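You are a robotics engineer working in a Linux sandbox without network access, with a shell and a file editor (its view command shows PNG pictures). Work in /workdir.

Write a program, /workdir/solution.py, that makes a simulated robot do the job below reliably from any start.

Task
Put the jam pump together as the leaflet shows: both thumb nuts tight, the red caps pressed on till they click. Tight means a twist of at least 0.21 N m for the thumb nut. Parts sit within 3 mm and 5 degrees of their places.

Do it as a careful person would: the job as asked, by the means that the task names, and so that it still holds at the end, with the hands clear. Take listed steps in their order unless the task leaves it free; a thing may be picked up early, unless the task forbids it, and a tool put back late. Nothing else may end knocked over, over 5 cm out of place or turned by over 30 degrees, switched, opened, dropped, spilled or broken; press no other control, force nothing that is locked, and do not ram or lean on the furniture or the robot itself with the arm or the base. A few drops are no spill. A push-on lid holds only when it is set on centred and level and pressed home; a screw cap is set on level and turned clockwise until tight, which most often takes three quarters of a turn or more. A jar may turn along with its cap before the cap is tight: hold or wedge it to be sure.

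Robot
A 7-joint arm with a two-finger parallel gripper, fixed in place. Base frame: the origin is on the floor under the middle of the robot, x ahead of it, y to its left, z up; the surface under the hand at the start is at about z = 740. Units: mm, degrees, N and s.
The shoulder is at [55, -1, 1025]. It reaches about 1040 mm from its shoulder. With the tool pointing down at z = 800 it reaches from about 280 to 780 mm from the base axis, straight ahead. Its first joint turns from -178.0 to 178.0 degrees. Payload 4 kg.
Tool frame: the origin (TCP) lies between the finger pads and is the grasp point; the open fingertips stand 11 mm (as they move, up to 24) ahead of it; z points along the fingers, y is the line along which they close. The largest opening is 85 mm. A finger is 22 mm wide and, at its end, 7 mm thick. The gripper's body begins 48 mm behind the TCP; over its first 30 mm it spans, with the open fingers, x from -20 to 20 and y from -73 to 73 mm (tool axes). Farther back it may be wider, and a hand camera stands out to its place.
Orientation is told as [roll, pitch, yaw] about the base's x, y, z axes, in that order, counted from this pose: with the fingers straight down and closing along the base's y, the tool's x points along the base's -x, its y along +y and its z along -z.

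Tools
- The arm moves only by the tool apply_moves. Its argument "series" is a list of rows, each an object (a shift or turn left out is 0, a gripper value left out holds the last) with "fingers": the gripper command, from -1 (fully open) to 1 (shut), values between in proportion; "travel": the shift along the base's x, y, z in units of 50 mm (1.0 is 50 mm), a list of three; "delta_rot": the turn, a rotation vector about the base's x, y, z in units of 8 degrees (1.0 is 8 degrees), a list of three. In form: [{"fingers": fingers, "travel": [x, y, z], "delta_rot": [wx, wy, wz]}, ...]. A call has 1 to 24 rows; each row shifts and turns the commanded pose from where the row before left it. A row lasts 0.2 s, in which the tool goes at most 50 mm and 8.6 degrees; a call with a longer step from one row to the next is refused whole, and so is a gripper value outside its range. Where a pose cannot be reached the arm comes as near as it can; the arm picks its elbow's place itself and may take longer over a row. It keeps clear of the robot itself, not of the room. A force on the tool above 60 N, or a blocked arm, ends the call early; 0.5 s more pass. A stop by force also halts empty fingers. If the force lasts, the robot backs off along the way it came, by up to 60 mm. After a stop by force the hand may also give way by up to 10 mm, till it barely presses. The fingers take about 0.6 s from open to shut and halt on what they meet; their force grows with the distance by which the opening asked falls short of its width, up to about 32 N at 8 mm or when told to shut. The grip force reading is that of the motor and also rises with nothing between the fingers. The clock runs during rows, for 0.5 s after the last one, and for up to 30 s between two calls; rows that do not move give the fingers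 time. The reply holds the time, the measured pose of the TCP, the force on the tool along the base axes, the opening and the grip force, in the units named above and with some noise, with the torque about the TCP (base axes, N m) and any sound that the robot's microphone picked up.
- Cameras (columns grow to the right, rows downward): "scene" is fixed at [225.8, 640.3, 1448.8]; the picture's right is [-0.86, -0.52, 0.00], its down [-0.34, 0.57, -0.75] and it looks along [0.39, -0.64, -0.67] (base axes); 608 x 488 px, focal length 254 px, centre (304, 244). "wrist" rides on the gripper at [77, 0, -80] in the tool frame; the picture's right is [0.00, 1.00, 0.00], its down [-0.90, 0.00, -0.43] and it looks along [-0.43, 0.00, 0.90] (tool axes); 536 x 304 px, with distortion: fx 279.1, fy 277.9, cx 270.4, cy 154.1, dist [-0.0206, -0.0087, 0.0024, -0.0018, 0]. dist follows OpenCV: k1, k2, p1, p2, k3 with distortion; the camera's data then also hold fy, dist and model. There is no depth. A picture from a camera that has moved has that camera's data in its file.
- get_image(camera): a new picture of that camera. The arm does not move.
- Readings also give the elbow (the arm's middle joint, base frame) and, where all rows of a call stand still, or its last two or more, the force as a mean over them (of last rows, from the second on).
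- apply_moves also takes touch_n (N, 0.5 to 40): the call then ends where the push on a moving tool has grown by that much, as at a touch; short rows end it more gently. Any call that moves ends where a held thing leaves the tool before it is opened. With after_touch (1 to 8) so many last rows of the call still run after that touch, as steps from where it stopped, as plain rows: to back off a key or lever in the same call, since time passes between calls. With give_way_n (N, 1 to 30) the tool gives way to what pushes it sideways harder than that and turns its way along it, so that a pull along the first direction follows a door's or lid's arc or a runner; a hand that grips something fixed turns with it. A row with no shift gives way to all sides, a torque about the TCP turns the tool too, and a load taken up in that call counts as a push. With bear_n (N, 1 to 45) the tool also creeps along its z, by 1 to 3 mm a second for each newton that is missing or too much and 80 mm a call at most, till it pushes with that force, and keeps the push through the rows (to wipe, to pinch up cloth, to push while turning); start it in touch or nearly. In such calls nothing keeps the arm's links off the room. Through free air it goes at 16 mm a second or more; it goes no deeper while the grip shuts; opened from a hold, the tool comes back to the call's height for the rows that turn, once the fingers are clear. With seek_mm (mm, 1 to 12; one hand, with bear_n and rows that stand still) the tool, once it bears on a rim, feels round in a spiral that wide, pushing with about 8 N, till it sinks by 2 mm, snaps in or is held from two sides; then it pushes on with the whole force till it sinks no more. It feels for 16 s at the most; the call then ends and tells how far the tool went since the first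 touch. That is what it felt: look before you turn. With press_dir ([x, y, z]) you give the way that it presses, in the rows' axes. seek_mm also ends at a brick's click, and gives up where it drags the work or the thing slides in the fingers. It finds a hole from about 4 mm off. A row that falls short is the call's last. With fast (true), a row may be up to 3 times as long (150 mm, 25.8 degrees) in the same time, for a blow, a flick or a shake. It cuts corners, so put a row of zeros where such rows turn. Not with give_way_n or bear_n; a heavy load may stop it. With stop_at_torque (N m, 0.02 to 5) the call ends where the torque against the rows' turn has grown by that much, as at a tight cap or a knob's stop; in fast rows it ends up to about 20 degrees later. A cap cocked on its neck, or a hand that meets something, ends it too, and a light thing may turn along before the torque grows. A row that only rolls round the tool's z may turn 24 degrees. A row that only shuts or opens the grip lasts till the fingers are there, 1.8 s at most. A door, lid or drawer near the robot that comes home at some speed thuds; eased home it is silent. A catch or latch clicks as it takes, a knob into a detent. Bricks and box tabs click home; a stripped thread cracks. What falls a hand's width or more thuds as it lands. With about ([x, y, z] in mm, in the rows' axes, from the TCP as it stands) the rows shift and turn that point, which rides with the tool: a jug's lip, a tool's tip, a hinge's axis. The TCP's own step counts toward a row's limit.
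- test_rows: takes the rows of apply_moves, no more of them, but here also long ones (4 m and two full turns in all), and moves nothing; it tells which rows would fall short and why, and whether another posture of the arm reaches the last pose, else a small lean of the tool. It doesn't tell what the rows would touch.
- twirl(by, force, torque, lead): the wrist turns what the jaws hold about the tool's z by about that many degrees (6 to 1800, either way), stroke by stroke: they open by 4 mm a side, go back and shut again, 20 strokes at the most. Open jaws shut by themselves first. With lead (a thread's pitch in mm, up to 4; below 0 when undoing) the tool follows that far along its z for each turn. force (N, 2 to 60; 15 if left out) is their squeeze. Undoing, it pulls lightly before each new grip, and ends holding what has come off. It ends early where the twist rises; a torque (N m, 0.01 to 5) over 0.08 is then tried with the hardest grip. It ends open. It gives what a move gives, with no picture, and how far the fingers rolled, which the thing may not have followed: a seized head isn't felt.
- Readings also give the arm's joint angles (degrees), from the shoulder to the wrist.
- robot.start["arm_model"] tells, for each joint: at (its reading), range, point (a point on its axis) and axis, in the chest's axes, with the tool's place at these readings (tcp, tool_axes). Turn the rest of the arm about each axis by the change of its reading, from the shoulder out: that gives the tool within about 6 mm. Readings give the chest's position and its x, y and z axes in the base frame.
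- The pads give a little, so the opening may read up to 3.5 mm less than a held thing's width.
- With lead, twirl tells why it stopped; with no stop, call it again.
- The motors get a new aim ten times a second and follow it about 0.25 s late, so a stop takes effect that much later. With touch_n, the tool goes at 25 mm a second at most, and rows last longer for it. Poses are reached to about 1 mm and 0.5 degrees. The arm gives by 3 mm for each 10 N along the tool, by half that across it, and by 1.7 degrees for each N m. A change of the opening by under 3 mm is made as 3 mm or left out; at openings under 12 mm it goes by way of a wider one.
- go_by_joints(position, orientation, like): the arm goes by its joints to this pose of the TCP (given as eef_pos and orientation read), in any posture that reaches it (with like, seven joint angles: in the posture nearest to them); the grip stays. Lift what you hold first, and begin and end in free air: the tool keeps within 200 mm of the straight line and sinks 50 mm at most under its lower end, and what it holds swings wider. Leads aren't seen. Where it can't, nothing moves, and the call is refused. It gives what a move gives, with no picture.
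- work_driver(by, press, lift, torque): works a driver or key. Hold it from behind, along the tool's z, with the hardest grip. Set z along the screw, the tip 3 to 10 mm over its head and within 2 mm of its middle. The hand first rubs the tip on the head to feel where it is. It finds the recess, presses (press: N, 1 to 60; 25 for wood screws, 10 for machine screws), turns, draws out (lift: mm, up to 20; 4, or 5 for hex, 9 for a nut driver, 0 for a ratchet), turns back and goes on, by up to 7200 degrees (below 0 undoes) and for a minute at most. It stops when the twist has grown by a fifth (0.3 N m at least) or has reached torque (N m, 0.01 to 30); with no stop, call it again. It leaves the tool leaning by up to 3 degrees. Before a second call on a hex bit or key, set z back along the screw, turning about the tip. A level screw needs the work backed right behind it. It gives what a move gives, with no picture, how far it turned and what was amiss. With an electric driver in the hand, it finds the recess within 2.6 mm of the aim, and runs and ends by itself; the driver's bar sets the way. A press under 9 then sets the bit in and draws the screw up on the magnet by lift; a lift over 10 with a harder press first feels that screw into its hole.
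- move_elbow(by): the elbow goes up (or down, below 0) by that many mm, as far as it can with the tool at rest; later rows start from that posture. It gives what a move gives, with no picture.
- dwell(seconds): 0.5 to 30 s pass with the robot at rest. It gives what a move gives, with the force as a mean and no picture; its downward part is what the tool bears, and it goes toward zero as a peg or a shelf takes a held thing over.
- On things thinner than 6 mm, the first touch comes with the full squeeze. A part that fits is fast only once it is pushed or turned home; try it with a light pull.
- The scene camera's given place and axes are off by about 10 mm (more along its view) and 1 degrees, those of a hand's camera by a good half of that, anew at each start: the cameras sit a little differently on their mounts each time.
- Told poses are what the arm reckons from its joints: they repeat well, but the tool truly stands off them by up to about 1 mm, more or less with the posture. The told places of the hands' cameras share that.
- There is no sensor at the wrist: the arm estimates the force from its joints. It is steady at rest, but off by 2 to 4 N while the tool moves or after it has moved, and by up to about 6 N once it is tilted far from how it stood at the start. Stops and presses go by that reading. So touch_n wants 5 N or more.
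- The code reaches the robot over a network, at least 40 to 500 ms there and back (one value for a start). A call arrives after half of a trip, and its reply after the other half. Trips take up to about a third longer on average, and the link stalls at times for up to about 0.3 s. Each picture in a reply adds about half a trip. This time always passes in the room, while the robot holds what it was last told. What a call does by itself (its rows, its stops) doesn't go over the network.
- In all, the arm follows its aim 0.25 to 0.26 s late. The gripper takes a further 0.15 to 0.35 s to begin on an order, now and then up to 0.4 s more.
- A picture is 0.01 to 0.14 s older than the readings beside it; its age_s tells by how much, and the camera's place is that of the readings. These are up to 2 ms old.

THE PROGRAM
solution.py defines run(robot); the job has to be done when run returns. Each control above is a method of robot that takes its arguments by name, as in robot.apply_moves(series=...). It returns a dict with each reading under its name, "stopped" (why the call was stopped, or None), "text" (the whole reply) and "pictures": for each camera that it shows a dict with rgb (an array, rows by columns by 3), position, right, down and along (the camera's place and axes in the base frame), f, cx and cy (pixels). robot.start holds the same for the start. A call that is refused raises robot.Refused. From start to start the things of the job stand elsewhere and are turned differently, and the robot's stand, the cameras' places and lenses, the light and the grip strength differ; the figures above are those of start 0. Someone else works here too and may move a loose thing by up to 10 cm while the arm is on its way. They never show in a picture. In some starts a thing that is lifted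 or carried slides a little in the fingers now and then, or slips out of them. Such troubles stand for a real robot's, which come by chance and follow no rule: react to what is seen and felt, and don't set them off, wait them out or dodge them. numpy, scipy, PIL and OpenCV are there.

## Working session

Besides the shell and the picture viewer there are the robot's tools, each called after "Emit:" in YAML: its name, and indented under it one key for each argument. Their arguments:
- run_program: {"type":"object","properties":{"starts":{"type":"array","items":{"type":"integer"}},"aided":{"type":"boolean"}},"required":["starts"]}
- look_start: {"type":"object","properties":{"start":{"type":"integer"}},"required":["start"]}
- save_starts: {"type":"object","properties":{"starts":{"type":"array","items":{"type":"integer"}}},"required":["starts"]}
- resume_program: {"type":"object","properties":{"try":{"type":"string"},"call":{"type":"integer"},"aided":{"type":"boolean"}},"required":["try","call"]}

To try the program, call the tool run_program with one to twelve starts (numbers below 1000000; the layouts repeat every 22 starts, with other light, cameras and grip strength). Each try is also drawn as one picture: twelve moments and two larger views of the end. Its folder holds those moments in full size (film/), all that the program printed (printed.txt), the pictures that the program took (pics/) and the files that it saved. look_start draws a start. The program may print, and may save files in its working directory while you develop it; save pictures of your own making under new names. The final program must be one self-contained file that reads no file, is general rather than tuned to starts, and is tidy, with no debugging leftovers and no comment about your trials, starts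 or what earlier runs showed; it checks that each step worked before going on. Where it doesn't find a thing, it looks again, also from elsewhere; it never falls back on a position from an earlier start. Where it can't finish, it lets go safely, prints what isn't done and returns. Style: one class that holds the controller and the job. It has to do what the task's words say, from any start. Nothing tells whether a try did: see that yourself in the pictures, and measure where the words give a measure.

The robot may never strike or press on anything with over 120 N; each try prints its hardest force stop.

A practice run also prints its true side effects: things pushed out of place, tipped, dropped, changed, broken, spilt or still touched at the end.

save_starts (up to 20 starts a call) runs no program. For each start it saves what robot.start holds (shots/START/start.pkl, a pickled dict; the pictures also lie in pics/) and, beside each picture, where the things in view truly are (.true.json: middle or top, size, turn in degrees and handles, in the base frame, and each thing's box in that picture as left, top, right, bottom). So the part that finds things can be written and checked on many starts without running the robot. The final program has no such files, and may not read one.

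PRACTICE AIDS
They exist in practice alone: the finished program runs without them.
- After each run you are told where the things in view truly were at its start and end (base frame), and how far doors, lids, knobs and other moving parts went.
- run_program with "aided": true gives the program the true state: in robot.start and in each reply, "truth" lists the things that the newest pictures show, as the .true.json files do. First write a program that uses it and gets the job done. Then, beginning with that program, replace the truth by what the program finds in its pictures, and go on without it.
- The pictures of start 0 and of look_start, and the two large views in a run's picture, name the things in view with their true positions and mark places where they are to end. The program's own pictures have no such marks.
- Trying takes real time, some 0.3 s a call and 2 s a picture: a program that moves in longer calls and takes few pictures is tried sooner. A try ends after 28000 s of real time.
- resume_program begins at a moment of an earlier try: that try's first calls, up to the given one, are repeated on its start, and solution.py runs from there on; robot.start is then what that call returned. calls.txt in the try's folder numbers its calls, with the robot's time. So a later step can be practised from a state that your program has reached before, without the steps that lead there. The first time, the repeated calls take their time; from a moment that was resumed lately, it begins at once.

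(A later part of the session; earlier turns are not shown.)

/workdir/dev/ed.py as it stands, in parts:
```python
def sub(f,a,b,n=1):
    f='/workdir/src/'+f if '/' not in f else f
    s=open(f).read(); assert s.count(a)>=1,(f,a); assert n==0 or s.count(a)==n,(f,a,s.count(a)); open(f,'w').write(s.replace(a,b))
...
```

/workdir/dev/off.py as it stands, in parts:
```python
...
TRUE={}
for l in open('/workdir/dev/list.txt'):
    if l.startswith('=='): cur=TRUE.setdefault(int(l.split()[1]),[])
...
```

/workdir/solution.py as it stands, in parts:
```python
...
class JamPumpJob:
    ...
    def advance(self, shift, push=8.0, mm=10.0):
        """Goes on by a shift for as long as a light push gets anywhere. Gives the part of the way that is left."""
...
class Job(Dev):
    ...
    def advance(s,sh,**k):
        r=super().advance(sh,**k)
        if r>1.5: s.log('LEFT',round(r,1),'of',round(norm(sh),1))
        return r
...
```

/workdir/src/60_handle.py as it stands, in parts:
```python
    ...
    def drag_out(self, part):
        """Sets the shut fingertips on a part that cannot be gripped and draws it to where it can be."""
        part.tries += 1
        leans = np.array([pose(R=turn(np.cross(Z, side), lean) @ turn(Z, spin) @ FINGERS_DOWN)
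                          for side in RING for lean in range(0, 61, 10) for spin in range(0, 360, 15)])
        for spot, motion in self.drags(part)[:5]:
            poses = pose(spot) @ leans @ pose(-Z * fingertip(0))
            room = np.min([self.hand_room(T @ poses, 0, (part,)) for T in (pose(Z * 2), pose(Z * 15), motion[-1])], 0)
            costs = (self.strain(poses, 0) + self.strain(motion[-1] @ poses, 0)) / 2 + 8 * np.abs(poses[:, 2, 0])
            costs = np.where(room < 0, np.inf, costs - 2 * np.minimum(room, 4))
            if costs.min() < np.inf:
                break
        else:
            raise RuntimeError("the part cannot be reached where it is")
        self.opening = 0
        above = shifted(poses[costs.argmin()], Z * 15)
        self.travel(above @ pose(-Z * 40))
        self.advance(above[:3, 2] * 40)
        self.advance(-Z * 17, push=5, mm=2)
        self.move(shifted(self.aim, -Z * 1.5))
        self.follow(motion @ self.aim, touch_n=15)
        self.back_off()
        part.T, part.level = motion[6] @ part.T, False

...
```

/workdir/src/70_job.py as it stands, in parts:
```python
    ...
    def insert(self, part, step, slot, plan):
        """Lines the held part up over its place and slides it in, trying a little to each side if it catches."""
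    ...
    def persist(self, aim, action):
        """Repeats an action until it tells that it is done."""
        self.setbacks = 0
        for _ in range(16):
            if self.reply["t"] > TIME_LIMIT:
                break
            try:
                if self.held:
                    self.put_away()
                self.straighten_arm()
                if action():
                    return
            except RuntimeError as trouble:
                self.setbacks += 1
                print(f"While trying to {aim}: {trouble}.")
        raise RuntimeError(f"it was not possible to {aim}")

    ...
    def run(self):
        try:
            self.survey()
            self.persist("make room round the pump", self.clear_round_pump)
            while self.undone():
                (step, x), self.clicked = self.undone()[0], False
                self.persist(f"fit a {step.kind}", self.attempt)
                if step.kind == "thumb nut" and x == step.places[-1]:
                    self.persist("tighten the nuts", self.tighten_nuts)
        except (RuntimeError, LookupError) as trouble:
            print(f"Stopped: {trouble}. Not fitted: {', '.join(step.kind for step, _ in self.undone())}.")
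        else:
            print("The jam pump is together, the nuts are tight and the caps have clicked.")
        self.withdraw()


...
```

```bash
cd /workdir; dev/s.sh 027_start125 36 44 170 | grep -v pic; cat src/30_image.py
```

```text
36 p12 .  18 [330.6 -641.0 850.3] [30.1 20.8 145.9] F [-0.6 -2.3 -1.2] gap 0.0 24.8 
37 p13 INSPECT True yoke ba [ 318.53 -726.2 751.32] ax4.9 h-21.0 q0.39f 
37 p13 DRAG yoke ba [ 318.53 -726.2 751.32] ax4.9 h-21.0 q0.39f
38 p13 .  7 [270.2 -696.3 840.8] [10.0 0.0 179.9] F [ 0.1 -0.1 -0.1] gap 0.0 25.1 
39 p13 .  5 t: 8.0 [270.3 -703.6 800.5] [10.0 -0.1 179.9] F [1. 0.9 0.5] gap 0.0 24.9 
40 p13 .  9 t: 5 [270.1 -703.4 783.8] [10.0 -0.1 179.9] F [ 1. -0.3 -0.5] gap 0.0 24.8 
41 p13 .  1 [270.3 -703.5 782.6] [10.0 -0.1 179.9] F [ 0.6 -0.3 -0.3] gap 0.0 25.2 
42 p13 .  11 t: 15 [303.4 -660.5 782.5] [10.2 0.3 149.9] F [ 0.1 0. -1. ] gap 0.0 24.9 
43 p13 .  3 [307.9 -654.1 821.8] [10.1 0.3 149.9] F [ 1.2 -1.1 0.2] gap 0.0 24.6 
44 p13 .  6 [322.4 -662.6 864.3] [21.5 2.3 -175.8] F [ 0.4 -1. -1.1] gap 0.0 24.7 



# ---------------------------------------------------------------- things and pictures

def new_thing(kind, T, shape=None):
    """A solid at the pose T. While it is held, grip is its pose in the tool frame; fitted is the task it has met."""
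    shape = shape or SHAPES[kind]
    height = max(p.z1 for p in shape)
    return SimpleNamespace(kind=kind, T=T, shape=shape, height=height, radius=bounding_radius(shape),
                           span=np.hypot(height, 2 * max(p.hx for p in shape)), quality=0.0, level=True,
                           fitted=None, lost=False, tries=0, grip=None)


def is_loose(thing):
    return thing.kind in CLEARLY and not thing.fitted and not thing.lost


def expect_at(part, slot):
    """Takes a part to have come down in its place; a nut stays on top of its thread."""
    part.T = shifted(slot, Z * THREAD * (part.kind == "thumb nut"))
    part.level, part.lost, part.tries = True, False, 0
    return part


def sag_of(part):
    """The extra room that a long part is given below it, since it may slide far down in the fingers."""
    return max(part.height / 4 - 8, 0)


def middle_of(thing):
    return to_world(thing.T, Z * thing.height / 2)


def bottom_of(part):
    return to_world(part.T, hull_of(part.kind))[:, 2].min()


def top_of(thing):
    return thing.T[2, 3] + max(thing.T[2, 2], 0) * thing.height + norm(thing.T[2, :2]) * thing.radius


def camera_pose(picture):
    axes = np.column_stack([picture["right"], picture["down"], picture["along"]])
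    return pose(picture["position"], Rotation.from_matrix(axes).as_matrix())


def new_view(picture, T):
    """A picture freed of its distortion, with the camera's pose T."""
    f, c = np.array([picture["f"], picture.get("fy", picture["f"])]), np.array([picture["cx"], picture["cy"]])
    rgb = np.asarray(picture["rgb"], np.float32)
    if "dist" in picture:
        K = np.array([[f[0], 0, c[0]], [0, f[1], c[1]], [0, 0, 1]])
        maps = cv2.initUndistortRectifyMap(K, np.array(picture["dist"]), None, K, rgb.shape[1::-1], cv2.CV_32FC1)
        rgb = np.clip(cv2.remap(rgb, *maps, cv2.INTER_CUBIC, borderMode=cv2.BORDER_REPLICATE), 0, 255)
    return SimpleNamespace(rgb=rgb, T=T, f=f, c=c, size=np.array(rgb.shape[1::-1]), tool=None, fingers=[], cache={})


def project(view, points):
    q = to_local(view.T, points)
    return q[..., :2] / np.maximum(q[..., 2:], 1.0) * view.f + view.c


def rays_of(view, pixels):
    flat = (np.asarray(pixels, float) - view.c) / view.f
    return unit(np.concatenate([flat, np.ones(flat.shape[:-1] + (1,))], -1) @ view.T[:3, :3].T)


def on_level(view, pixels, z):
    """Where the rays through pixels meet the level z."""
    rays, eye = rays_of(view, pixels), view.T[:3, 3]
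    return eye + rays * (z - eye[2]) / np.minimum(rays[..., 2:], -0.05)


def colour_mask(view, colour):
    """Where a picture that is balanced on the table has this colour."""
    if colour not in view.cache:
        rgb = cv2.GaussianBlur(view.rgb, (0, 0), 0.7) + 4
        chroma = -np.diff(np.log(rgb), axis=2)
        if colour == "black":
            mask = (rgb.mean(2) < 0.5 * np.percentile(rgb, 65)) & (norm(chroma, axis=2) < 0.27)
        else:
            hue, spread = HUES[colour]
            mask = (np.abs(wrap(heading(chroma) - hue)) < spread) & (norm(chroma, axis=2) > 0.24)
        view.cache[colour] = mask.astype(np.uint8)
    return view.cache[colour]


def table_balance(rgb):
    """Gains that turn the table, which fills most of the picture, into a middle grey."""
    pixels = np.asarray(rgb, np.float32).reshape(-1, 3)
    low, high = np.percentile(pixels.sum(1), (45, 90))
    return 150 / np.maximum(np.median(pixels[(pixels.sum(1) >= low) & (pixels.sum(1) <= high)], 0), 1)


def patches(view, mask, z, least=12):
    """For each patch of a mask, seen as lying on the level z: its middle, length, width, heading and area."""
    found = []
    for contour in cv2.findContours(mask, cv2.RETR_EXTERNAL, cv2.CHAIN_APPROX_NONE)[0]:
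        if cv2.contourArea(contour) >= least:
            flat = on_level(view, contour[:, 0], z)[:, :2].astype(np.float32)
            middle, (a, b), way = cv2.minAreaRect(flat)
            found.append(SimpleNamespace(middle=np.r_[middle, z], length=max(a, b), width=min(a, b),
                                         heading=way + 90 * (b > a), area=cv2.contourArea(flat)))
    return found


def grown(image, pixels):
    return cv2.dilate(image, cv2.getStructuringElement(cv2.MORPH_ELLIPSE, (2 * pixels + 1,) * 2))


def thin_edges(view):
    """The picture's edges, one pixel wide, as cosine and sine of twice the angle of their normals."""
    if "edges" not in view.cache:
        tone = np.log(cv2.GaussianBlur(view.rgb, (0, 0), 0.8) + 25)
        gx, gy = cv2.Scharr(tone, -1, 1, 0) / 32, cv2.Scharr(tone, -1, 0, 1) / 32
        doubled = np.dstack([(gx * gx - gy * gy).sum(2), 2 * (gx * gy).sum(2)])
        strength, way = np.sqrt(norm(doubled, axis=2)), np.radians(heading(doubled)) / 2
        rows, columns = np.indices(strength.shape, np.float32)
        beside = [cv2.remap(strength, columns + s * np.cos(way), rows + s * np.sin(way), cv2.INTER_LINEAR)
                  for s in (-1, 1, -3, 3)]
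        relief = strength - np.minimum(beside[2], beside[3]) - np.median(strength)
        weight = np.clip((relief - 0.006) / 0.025, 0, 1) * (strength >= np.maximum(beside[0], beside[1]))
        view.cache["edges"] = (unit(doubled) * weight[..., None]).astype(np.float32)
    return view.cache["edges"]


def spread_edges(edges, blur):
    field = cv2.GaussianBlur(edges, (0, 0), blur) * np.float32(2.7 * blur)
    return field / np.maximum(norm(field, axis=2, keepdims=True), 1)


def render(view, things, table):
    """For each pixel: its ray, how far it gets, and the index of the thing that it meets (-1: the table)."""
    eye, rays = view.T[:3, 3], rays_of(view, np.dstack(np.meshgrid(*map(np.arange, view.size))))
    depth = (table - eye[2]) / np.minimum(rays[..., 2], -0.05)
    owner = np.full(depth.shape, -1)
    for index, thing in enumerate(things):
        for p in thing.shape:
            corners = product((p.x - p.hx, p.x + p.hx), (p.y - (p.hy or p.hx), p.y + (p.hy or p.hx)), (p.z0, p.z1))
            pixels = project(view, to_world(thing.T, list(corners)))
            (left, top), (right, bottom) = np.clip([pixels.min(0), pixels.max(0) + 2], 0, view.size).astype(int)
            window = np.s_[top:bottom, left:right]
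            hit = cast([p], to_local(thing.T, eye), rays[window].reshape(-1, 3) @ thing.T[:3, :3])
            hit = hit.reshape(depth[window].shape)
            owner[window][hit < depth[window]] = index
            depth[window] = np.minimum(depth[window], hit)
    return rays, depth, owner


def own_edges(view, thing, step):
    """The edges that a thing does not hide itself: points, pixels, outward normals, kinds and weights."""
    eye = to_local(thing.T, view.T[:3, 3])
    edges = outline(thing.shape, eye, step)
    sight = edges[:, :3] - eye
    edges = edges[cast(thing.shape, eye, unit(sight)) > norm(sight, axis=1) - 0.8]
    points = to_world(thing.T, edges[:, :3])
    pixels = project(view, points)
    along, outward = (project(view, points + 0.1 * edges[:, k:k + 3] @ thing.T[:3, :3].T) - pixels for k in (3, 6))
    normals = unit(along)[:, ::-1] * (1, -1)
    normals[(normals * outward).sum(1) < 0] *= -1
    kinds, lengths = edges[:, 9].astype(int), norm(along, axis=1) * to_local(view.T, points)[:, 2] / (0.1 * view.f[0])
    return points, pixels, normals, kinds, EDGE_WEIGHTS[kinds] * np.clip(1.1 * lengths, 0, 1.2)


def unhidden(eye, points, things):
    """Which points none of the things hides from the eye."""
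    rays, distance, seen = unit(points - eye), norm(points - eye, axis=1), np.ones(len(points), bool)
    for thing in things:
        near = seen & (norm(np.cross(thing.T[:3, 3] - eye, rays), axis=1) < thing.radius)
        if near.any():
            seen[near] = cast(thing.shape, to_local(thing.T, eye), rays[near] @ thing.T[:3, :3]) > distance[near] - 3
    return seen


def in_sight(view, points, others):
    """Which points lie in the picture and are not hidden by other things."""
    pixels = project(view, points)
    return ((pixels > 4) & (pixels < view.size - 5)).all(1) & unhidden(view.T[:3, 3], points, others)


def match_edges(view, thing, others, reach):
    """Looks, up to reach pixels to both sides of each visible edge of a thing, for the edge in the picture.

    Gives the points, their offsets and weights, and by how many pixels a shift of a point moves its edge.
    """
    step = 3 * norm(view.T[:3, 3] - middle_of(thing)) / view.f[0]
    edges = own_edges(view, thing, step)
    hiding = [] if thing.kind == "shut pads" else [other for other in (*view.fingers, *others) if other is not thing]
    seen = in_sight(view, edges[0], hiding)
    points, pixels, normals, kinds, weights = (column[seen] for column in edges)
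    if not seen.any():
        return points, np.zeros(0), np.zeros(0), points
    across = np.arange(-reach - 1.5, reach + 1.6, 0.5)
    lines = (pixels[:, None] + across[:, None] * normals[:, None]).astype(np.float32)
    along = (normals[:, None, ::-1] * (1, -1)).astype(np.float32)
    profile = sum(cv2.remap(view.rgb, lines + s * along, None, cv2.INTER_CUBIC, borderMode=cv2.BORDER_REPLICATE)
                  for s in (-1, 0, 1)) / 3
    rise, across = profile[:, 4:] - profile[:, :-4], across[3:-3]
    slope = norm(rise, axis=2)
    if thing.kind == "cylinder":
        slope[(rise.sum(2) > 0) & np.isin(kinds, (RIM, MOUTH))[:, None]] = 0  # its end is a bright ring
    if thing.kind == "seat plate" and reach > 5:
        slope[rise[..., 0] - rise[..., 2] < 15] = 0  # the blue ends there
    peaks = slope[:, 1:-1] * (slope[:, 1:-1] >= slope[:, 2:]) * (slope[:, 1:-1] > slope[:, :-2])
    best = (np.sqrt(peaks) * np.exp(-0.5 * (across / reach) ** 2)).argmax(1)
    before, peak, after = (slope[np.arange(len(best)), best + k] for k in range(3))
    weights *= np.clip((peak - 8) / 30, 0, 1) * (peaks.max(1) > 0)
    offsets = (across[best] + 0.25 * (before - after) / np.minimum(before - 2 * peak + after, -1e-3)) * (weights > 0)
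    q, scaled = to_local(view.T, points), normals * view.f
    gains = np.c_[scaled, -(scaled * q[:, :2]).sum(1) / q[:, 2]] / q[:, 2:] @ view.T[:3, :3].T
    return points, offsets, weights / (1 + (offsets / (0.35 * reach)) ** 2), gains


def freedom(shifts=(), turns=()):
    """Ways in which a fit may move a thing: vectors as long as the likely shift (mm) or turn (degrees)."""
    return np.array([np.r_[s, 0, 0, 0] for s in shifts] + [np.r_[0, 0, 0, np.radians(t)] for t in turns]).T


ON_LEVEL = freedom((20 * X, 20 * Y), (10 * Z,))
FREE = freedom(20 * np.eye(3), 20 * np.eye(3))


def fit(thing, views, others, ways, reaches=(4, 2.5, 1.5, 1.5), pivot=None):
    """Moves a thing, in the given ways about a pivot, until its edges lie on those in the pictures."""
    frame = pose(middle_of(thing) if pivot is None else pivot)
    start, amounts = inv(frame) @ thing.T, np.zeros(ways.shape[1])
    for reach in reaches:
        centre = frame[:3, 3] + (ways @ amounts)[:3]
        stiffness, pull = np.eye(len(amounts)), -amounts
        for view in views:
            points, offsets, weights, gains = match_edges(view, thing, others, reach)
            J = np.c_[gains, np.cross(points - centre, gains)] @ ways
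            stiffness, pull = stiffness + J.T @ (J * weights[:, None]), pull + J.T @ (weights * offsets)
        amounts = amounts + np.linalg.solve(stiffness, pull)
        thing.T = nudged(frame, ways @ amounts) @ start


def evidence(view, kind, known, table):
    """What a picture says about where a thing of this kind may be, once the known things are taken out."""
    rays, depth, owner = render(view, [*known, *view.fingers], table)
    eye = view.T[:3, 3]
    explained = np.isin(owner, [len(known)] + [i for i, t in enumerate(known) if t.kind in (kind, *OFF_LIMITS)])
    explained = explained.astype(np.uint8)
    coloured = colour_mask(view, COLOURS[kind]) * (1 - grown(explained, 2)) if kind in COLOURS else None
    for thing in known if coloured is None else ():
        points, pixels, *_ = own_edges(view, thing, 1.5 * norm(eye - middle_of(thing)) / view.f[0])
        columns, rows = np.clip(np.round(pixels), 0, view.size - 1).astype(int).T
        seen = grown(depth, 1)[rows, columns] > norm(points - eye, axis=1) - 4
        explained[rows[seen], columns[seen]] = 1
    likely = np.ones_like(explained) if coloured is None else grown(coloured, 3)
    edges = thin_edges(view) * (likely * (1 - 0.8 * grown(explained, 1)))[..., None].astype(np.float32)
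    cue = norm(edges, axis=2) > 0.7 if coloured is None else grown(1 - coloured, 2) == 0
    depth[[0, -1]], depth[:, [0, -1]] = 0, 0
    cue &= depth > 0
    return SimpleNamespace(view=view, depth=depth, doubt=0.6 - 0.35 * likely, cues=eye + rays[cue] * depth[cue, None],
                           rough=spread_edges(edges, 2.0), sharp=spread_edges(edges, 0.9))


def pixels_of(e, points, shifts):
    """For shifted points: their rows and columns in the picture of some evidence, and whether they show there."""
    view = e.view
    q = to_local(view.T, points).astype(np.float32) + (shifts @ view.T[:3, :3]).astype(np.float32)[:, None]
    at = tuple(np.clip(q[..., k] / np.maximum(q[..., 2], 1) * view.f[k] + view.c[k] + 0.5, 0, view.size[k] - 1)
               .astype(int) for k in (1, 0))
    return at, e.depth[at] > np.sqrt(np.einsum("ijk,ijk->ij", q, q)) - 5


def dark_mouth(thing, e, shifts):
    """For each shift of a thing: how clearly its bore, if the camera looks into it, is darker than its end."""
    radius, ends = BORES.get(thing.kind, (0, ()))
    for z in ends:
        facing = unit(to_local(thing.T, e.view.T[:3, 3]) - Z * z)[2] * (1 if z else -1)
        if facing > 0.15:
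            (bore, _), (end, seen) = (pixels_of(e, to_world(thing.T, RING * r + Z * z), shifts)
                                      for r in (0.85 * radius - 1.5, radius + 2))
            contrast = np.log((e.view.rgb[end].sum(2) + 30) / (e.view.rgb[bore].sum(2) + 30))
            return ((np.clip(contrast / 0.4, -1, 1) - 0.5) * seen).mean(1) * min(2.5 * facing, 1)
    return 0


def support(thing, evidences, shifts=np.zeros((1, 3)), sharp=True):
    """For each shift of a thing: how well the pictures bear out its edges; clutter gives about 0."""
    step = max(thing.radius / (25 if sharp else 12), 2 if sharp else 3)
    score, shown = np.zeros((2, len(shifts)))
    for e in evidences:
        points, _, normals, _, weights = own_edges(e.view, thing, step)
        at, seen = pixels_of(e, points, shifts)
        doubled = np.c_[normals[:, 0] ** 2 - normals[:, 1] ** 2, 2 * normals[:, 0] * normals[:, 1]]
        agreement = np.einsum("ijk,jk->ij", (e.sharp if sharp else e.rough)[at], doubled)
        score += ((agreement - e.doubt[at]) * seen) @ weights * step / (3.5 * thing.span)
        score += 0.22 * dark_mouth(thing, e, shifts)
        shown += seen.mean(1)
    return (score - 0.08) / (shown + 0.4)


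def is_round(thing):
    return thing.shape[0].hy is None


def attitudes(kind):
    """The ways in which a part can stand, lie and lean, as three lists."""
    def around(tilts, step, span=360, axis=Y):
        return [turn(Z, way) @ turn(axis, tilt) for tilt in tilts for way in np.arange(0, span, step)]

    if SHAPES[kind][0].hy is not None:
        step = 360 / SHAPES[kind][0].hx
        return around([0], step, 180), around([90], step, 180, X), around((5, 11, 20), step)
    if kind == "cylinder":
        return around([0], 360), around([90], 10, 180), around((14, 30, 45, 60, 75), 15)
    if kind == "piston":
        return around([0], 360), around([96], 8), around((8, 18, 30, 45, 60, 80, 110), 10)
    return around([0], 360), around([180], 360) + around([90], 20), around((22, 45, 68, 112, 135, 158), 30)


def crowds(points, radius, most):
    """The middles of the groups of points that cover most ground."""
    points = points[np.unique(np.round(points[:, :2] / 3), axis=0, return_index=True)[1]]
    middles = []
    while len(points) and len(middles) < most:
        counts = KDTree(points[:, :2]).query_ball_point(points[::3, :2], 0.8 * radius, return_length=True)
        if counts.max() < 5:
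            break
        near = norm(points[:, :2] - points[3 * counts.argmax(), :2], axis=1) < radius
        middles.append(points[near].mean(0))
        points = points[~near]
    return middles


def overlap(part, other):
    """Whether two fits of the same kind are so close that they must be one part."""
    return distance_to(part.shape, to_local(part.T, np.r_[middle_of(other)[:2], middle_of(part)[2]])) < 6


def nearest(evidences, place, reach=20):
    """The few pictures that show a place best."""
    points = place + grid(reach, 0.7 * reach)
    showing = [e for e in evidences if in_sight(e.view, points, e.view.fingers).mean() > 0.4]
    return sorted(showing, key=lambda e: norm(e.view.T[:3, 3] - place))[:4]


def guesses(kind, turns, place, reach, evidences, under):
    """For each turn: where, within reach of a place, a part that rests on the relief is borne out best."""
    evidences = nearest(evidences, place, reach)
    shifts = grid(reach, norm(evidences[0].view.T[:3, 3] - place) / 90) if evidences else None
    for R in turns if evidences else ():
        part = new_thing(kind, pose(R=R))
        part.T[:3, 3] = place - middle_of(part)
        hull = to_world(part.T, hull_of(kind))
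        hull = hull[hull[:, 2] < place[2] + part.height / 4]
        hull -= 2.5 * unit((hull - place) * (1, 1, 0))
        resting = shifts + (under(hull, shifts) - hull[:, 2]).max(1, keepdims=True) * Z
        quality = support(part, evidences, resting, sharp=False)
        part.T, part.quality = shifted(part.T, resting[quality.argmax()]), quality.max()
        yield part


def refined(guess, evidences, known, floors):
    """A guess fitted freely, and fitted as resting level on each floor, which gets the benefit of the doubt."""
    evidences = nearest(evidences, middle_of(guess))
    bottom = bottom_of(guess)
    lifts = {0} | {round(floor - bottom, 1) for floor in floors if abs(floor - bottom) < 10} if floors else set()
    for lift in (None, *lifts):
        part = new_thing(guess.kind, shifted(guess.T, Z * (lift or 0)))
        part.level = lift is not None
        fit(part, [e.view for e in evidences], known, ON_LEVEL if part.level else FREE)
        part.quality = support(part, evidences)[0] + 0.06 * part.level
        yield part


def rocked(part):
    """Copies of a part, each tipped a little about its middle to another side."""
    pivot = pose(Z * part.height / 2)
    return [new_thing(part.kind, part.T @ pivot @ pose(R=turn(axis, 5)) @ inv(pivot)) for axis in RING[::2]]


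def hanging(part, evidences):
    """Guesses for a part that has caught at another height than was thought; a plate may also hang askew."""
    tilts, spins, sideways = ([0], [0], [0]) if is_round(part) else (range(-n, n + 1, 3) for n in (12, 6, 9))
    rises = np.arange(-0.1 * part.span, 0.4 * part.span, 2)
    shifts = np.array(list(product(rises, sideways))) @ (Z, part.T[:3, 1])
    for tilt, spin in product(tilts, spins):
        guess = new_thing(part.kind, part.T @ pose(R=turn(Z, spin) @ turn(Y, tilt)))
        quality = support(guess, evidences, shifts, sharp=False)
        guess.T, guess.quality = shifted(guess.T, shifts[quality.argmax()]), quality.max()
        yield guess
```

```bash
cd /workdir && cat > /tmp/e.py <<'EOF'
import sys; sys.path.insert(0,'/workdir/dev')
from ed import *
sub('60_handle.py','self.advance(-Z * 17, push=5, mm=2)','self.advance(-Z * 26, push=5, mm=2)')
sub('70_job.py','''            except RuntimeError as trouble:
                self.setbacks''','''            except (RuntimeError, ValueError) as trouble:
                self.setbacks''')
sub('70_job.py','except (RuntimeError, LookupError) as trouble:','except (RuntimeError, ValueError, LookupError) as trouble:')
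EOF
python3 /tmp/e.py; awk 'length>120{print FILENAME": "FNR}' src/*.py; dev/build.sh; python3 -m pyflakes solution.py 2>&1 | head; grep -n "open(\|pickle\|print(" solution.py; rm -rf /tmp/src_028; cp -r src /tmp/src_028; cp solution.py /tmp/solution_028.py
```

```text
1825 solution.py
python3.13: No module named pyflakes
1796:                print(f"While trying to {aim}: {trouble}.")
1806:            print(f"The hand could not withdraw: {trouble}")
1818:            print(f"Stopped: {trouble}. Not fitted: {', '.join(step.kind for step, _ in self.undone())}.")
1820:            print("The jam pump is together, the nuts are tight and the caps have clicked.")
```

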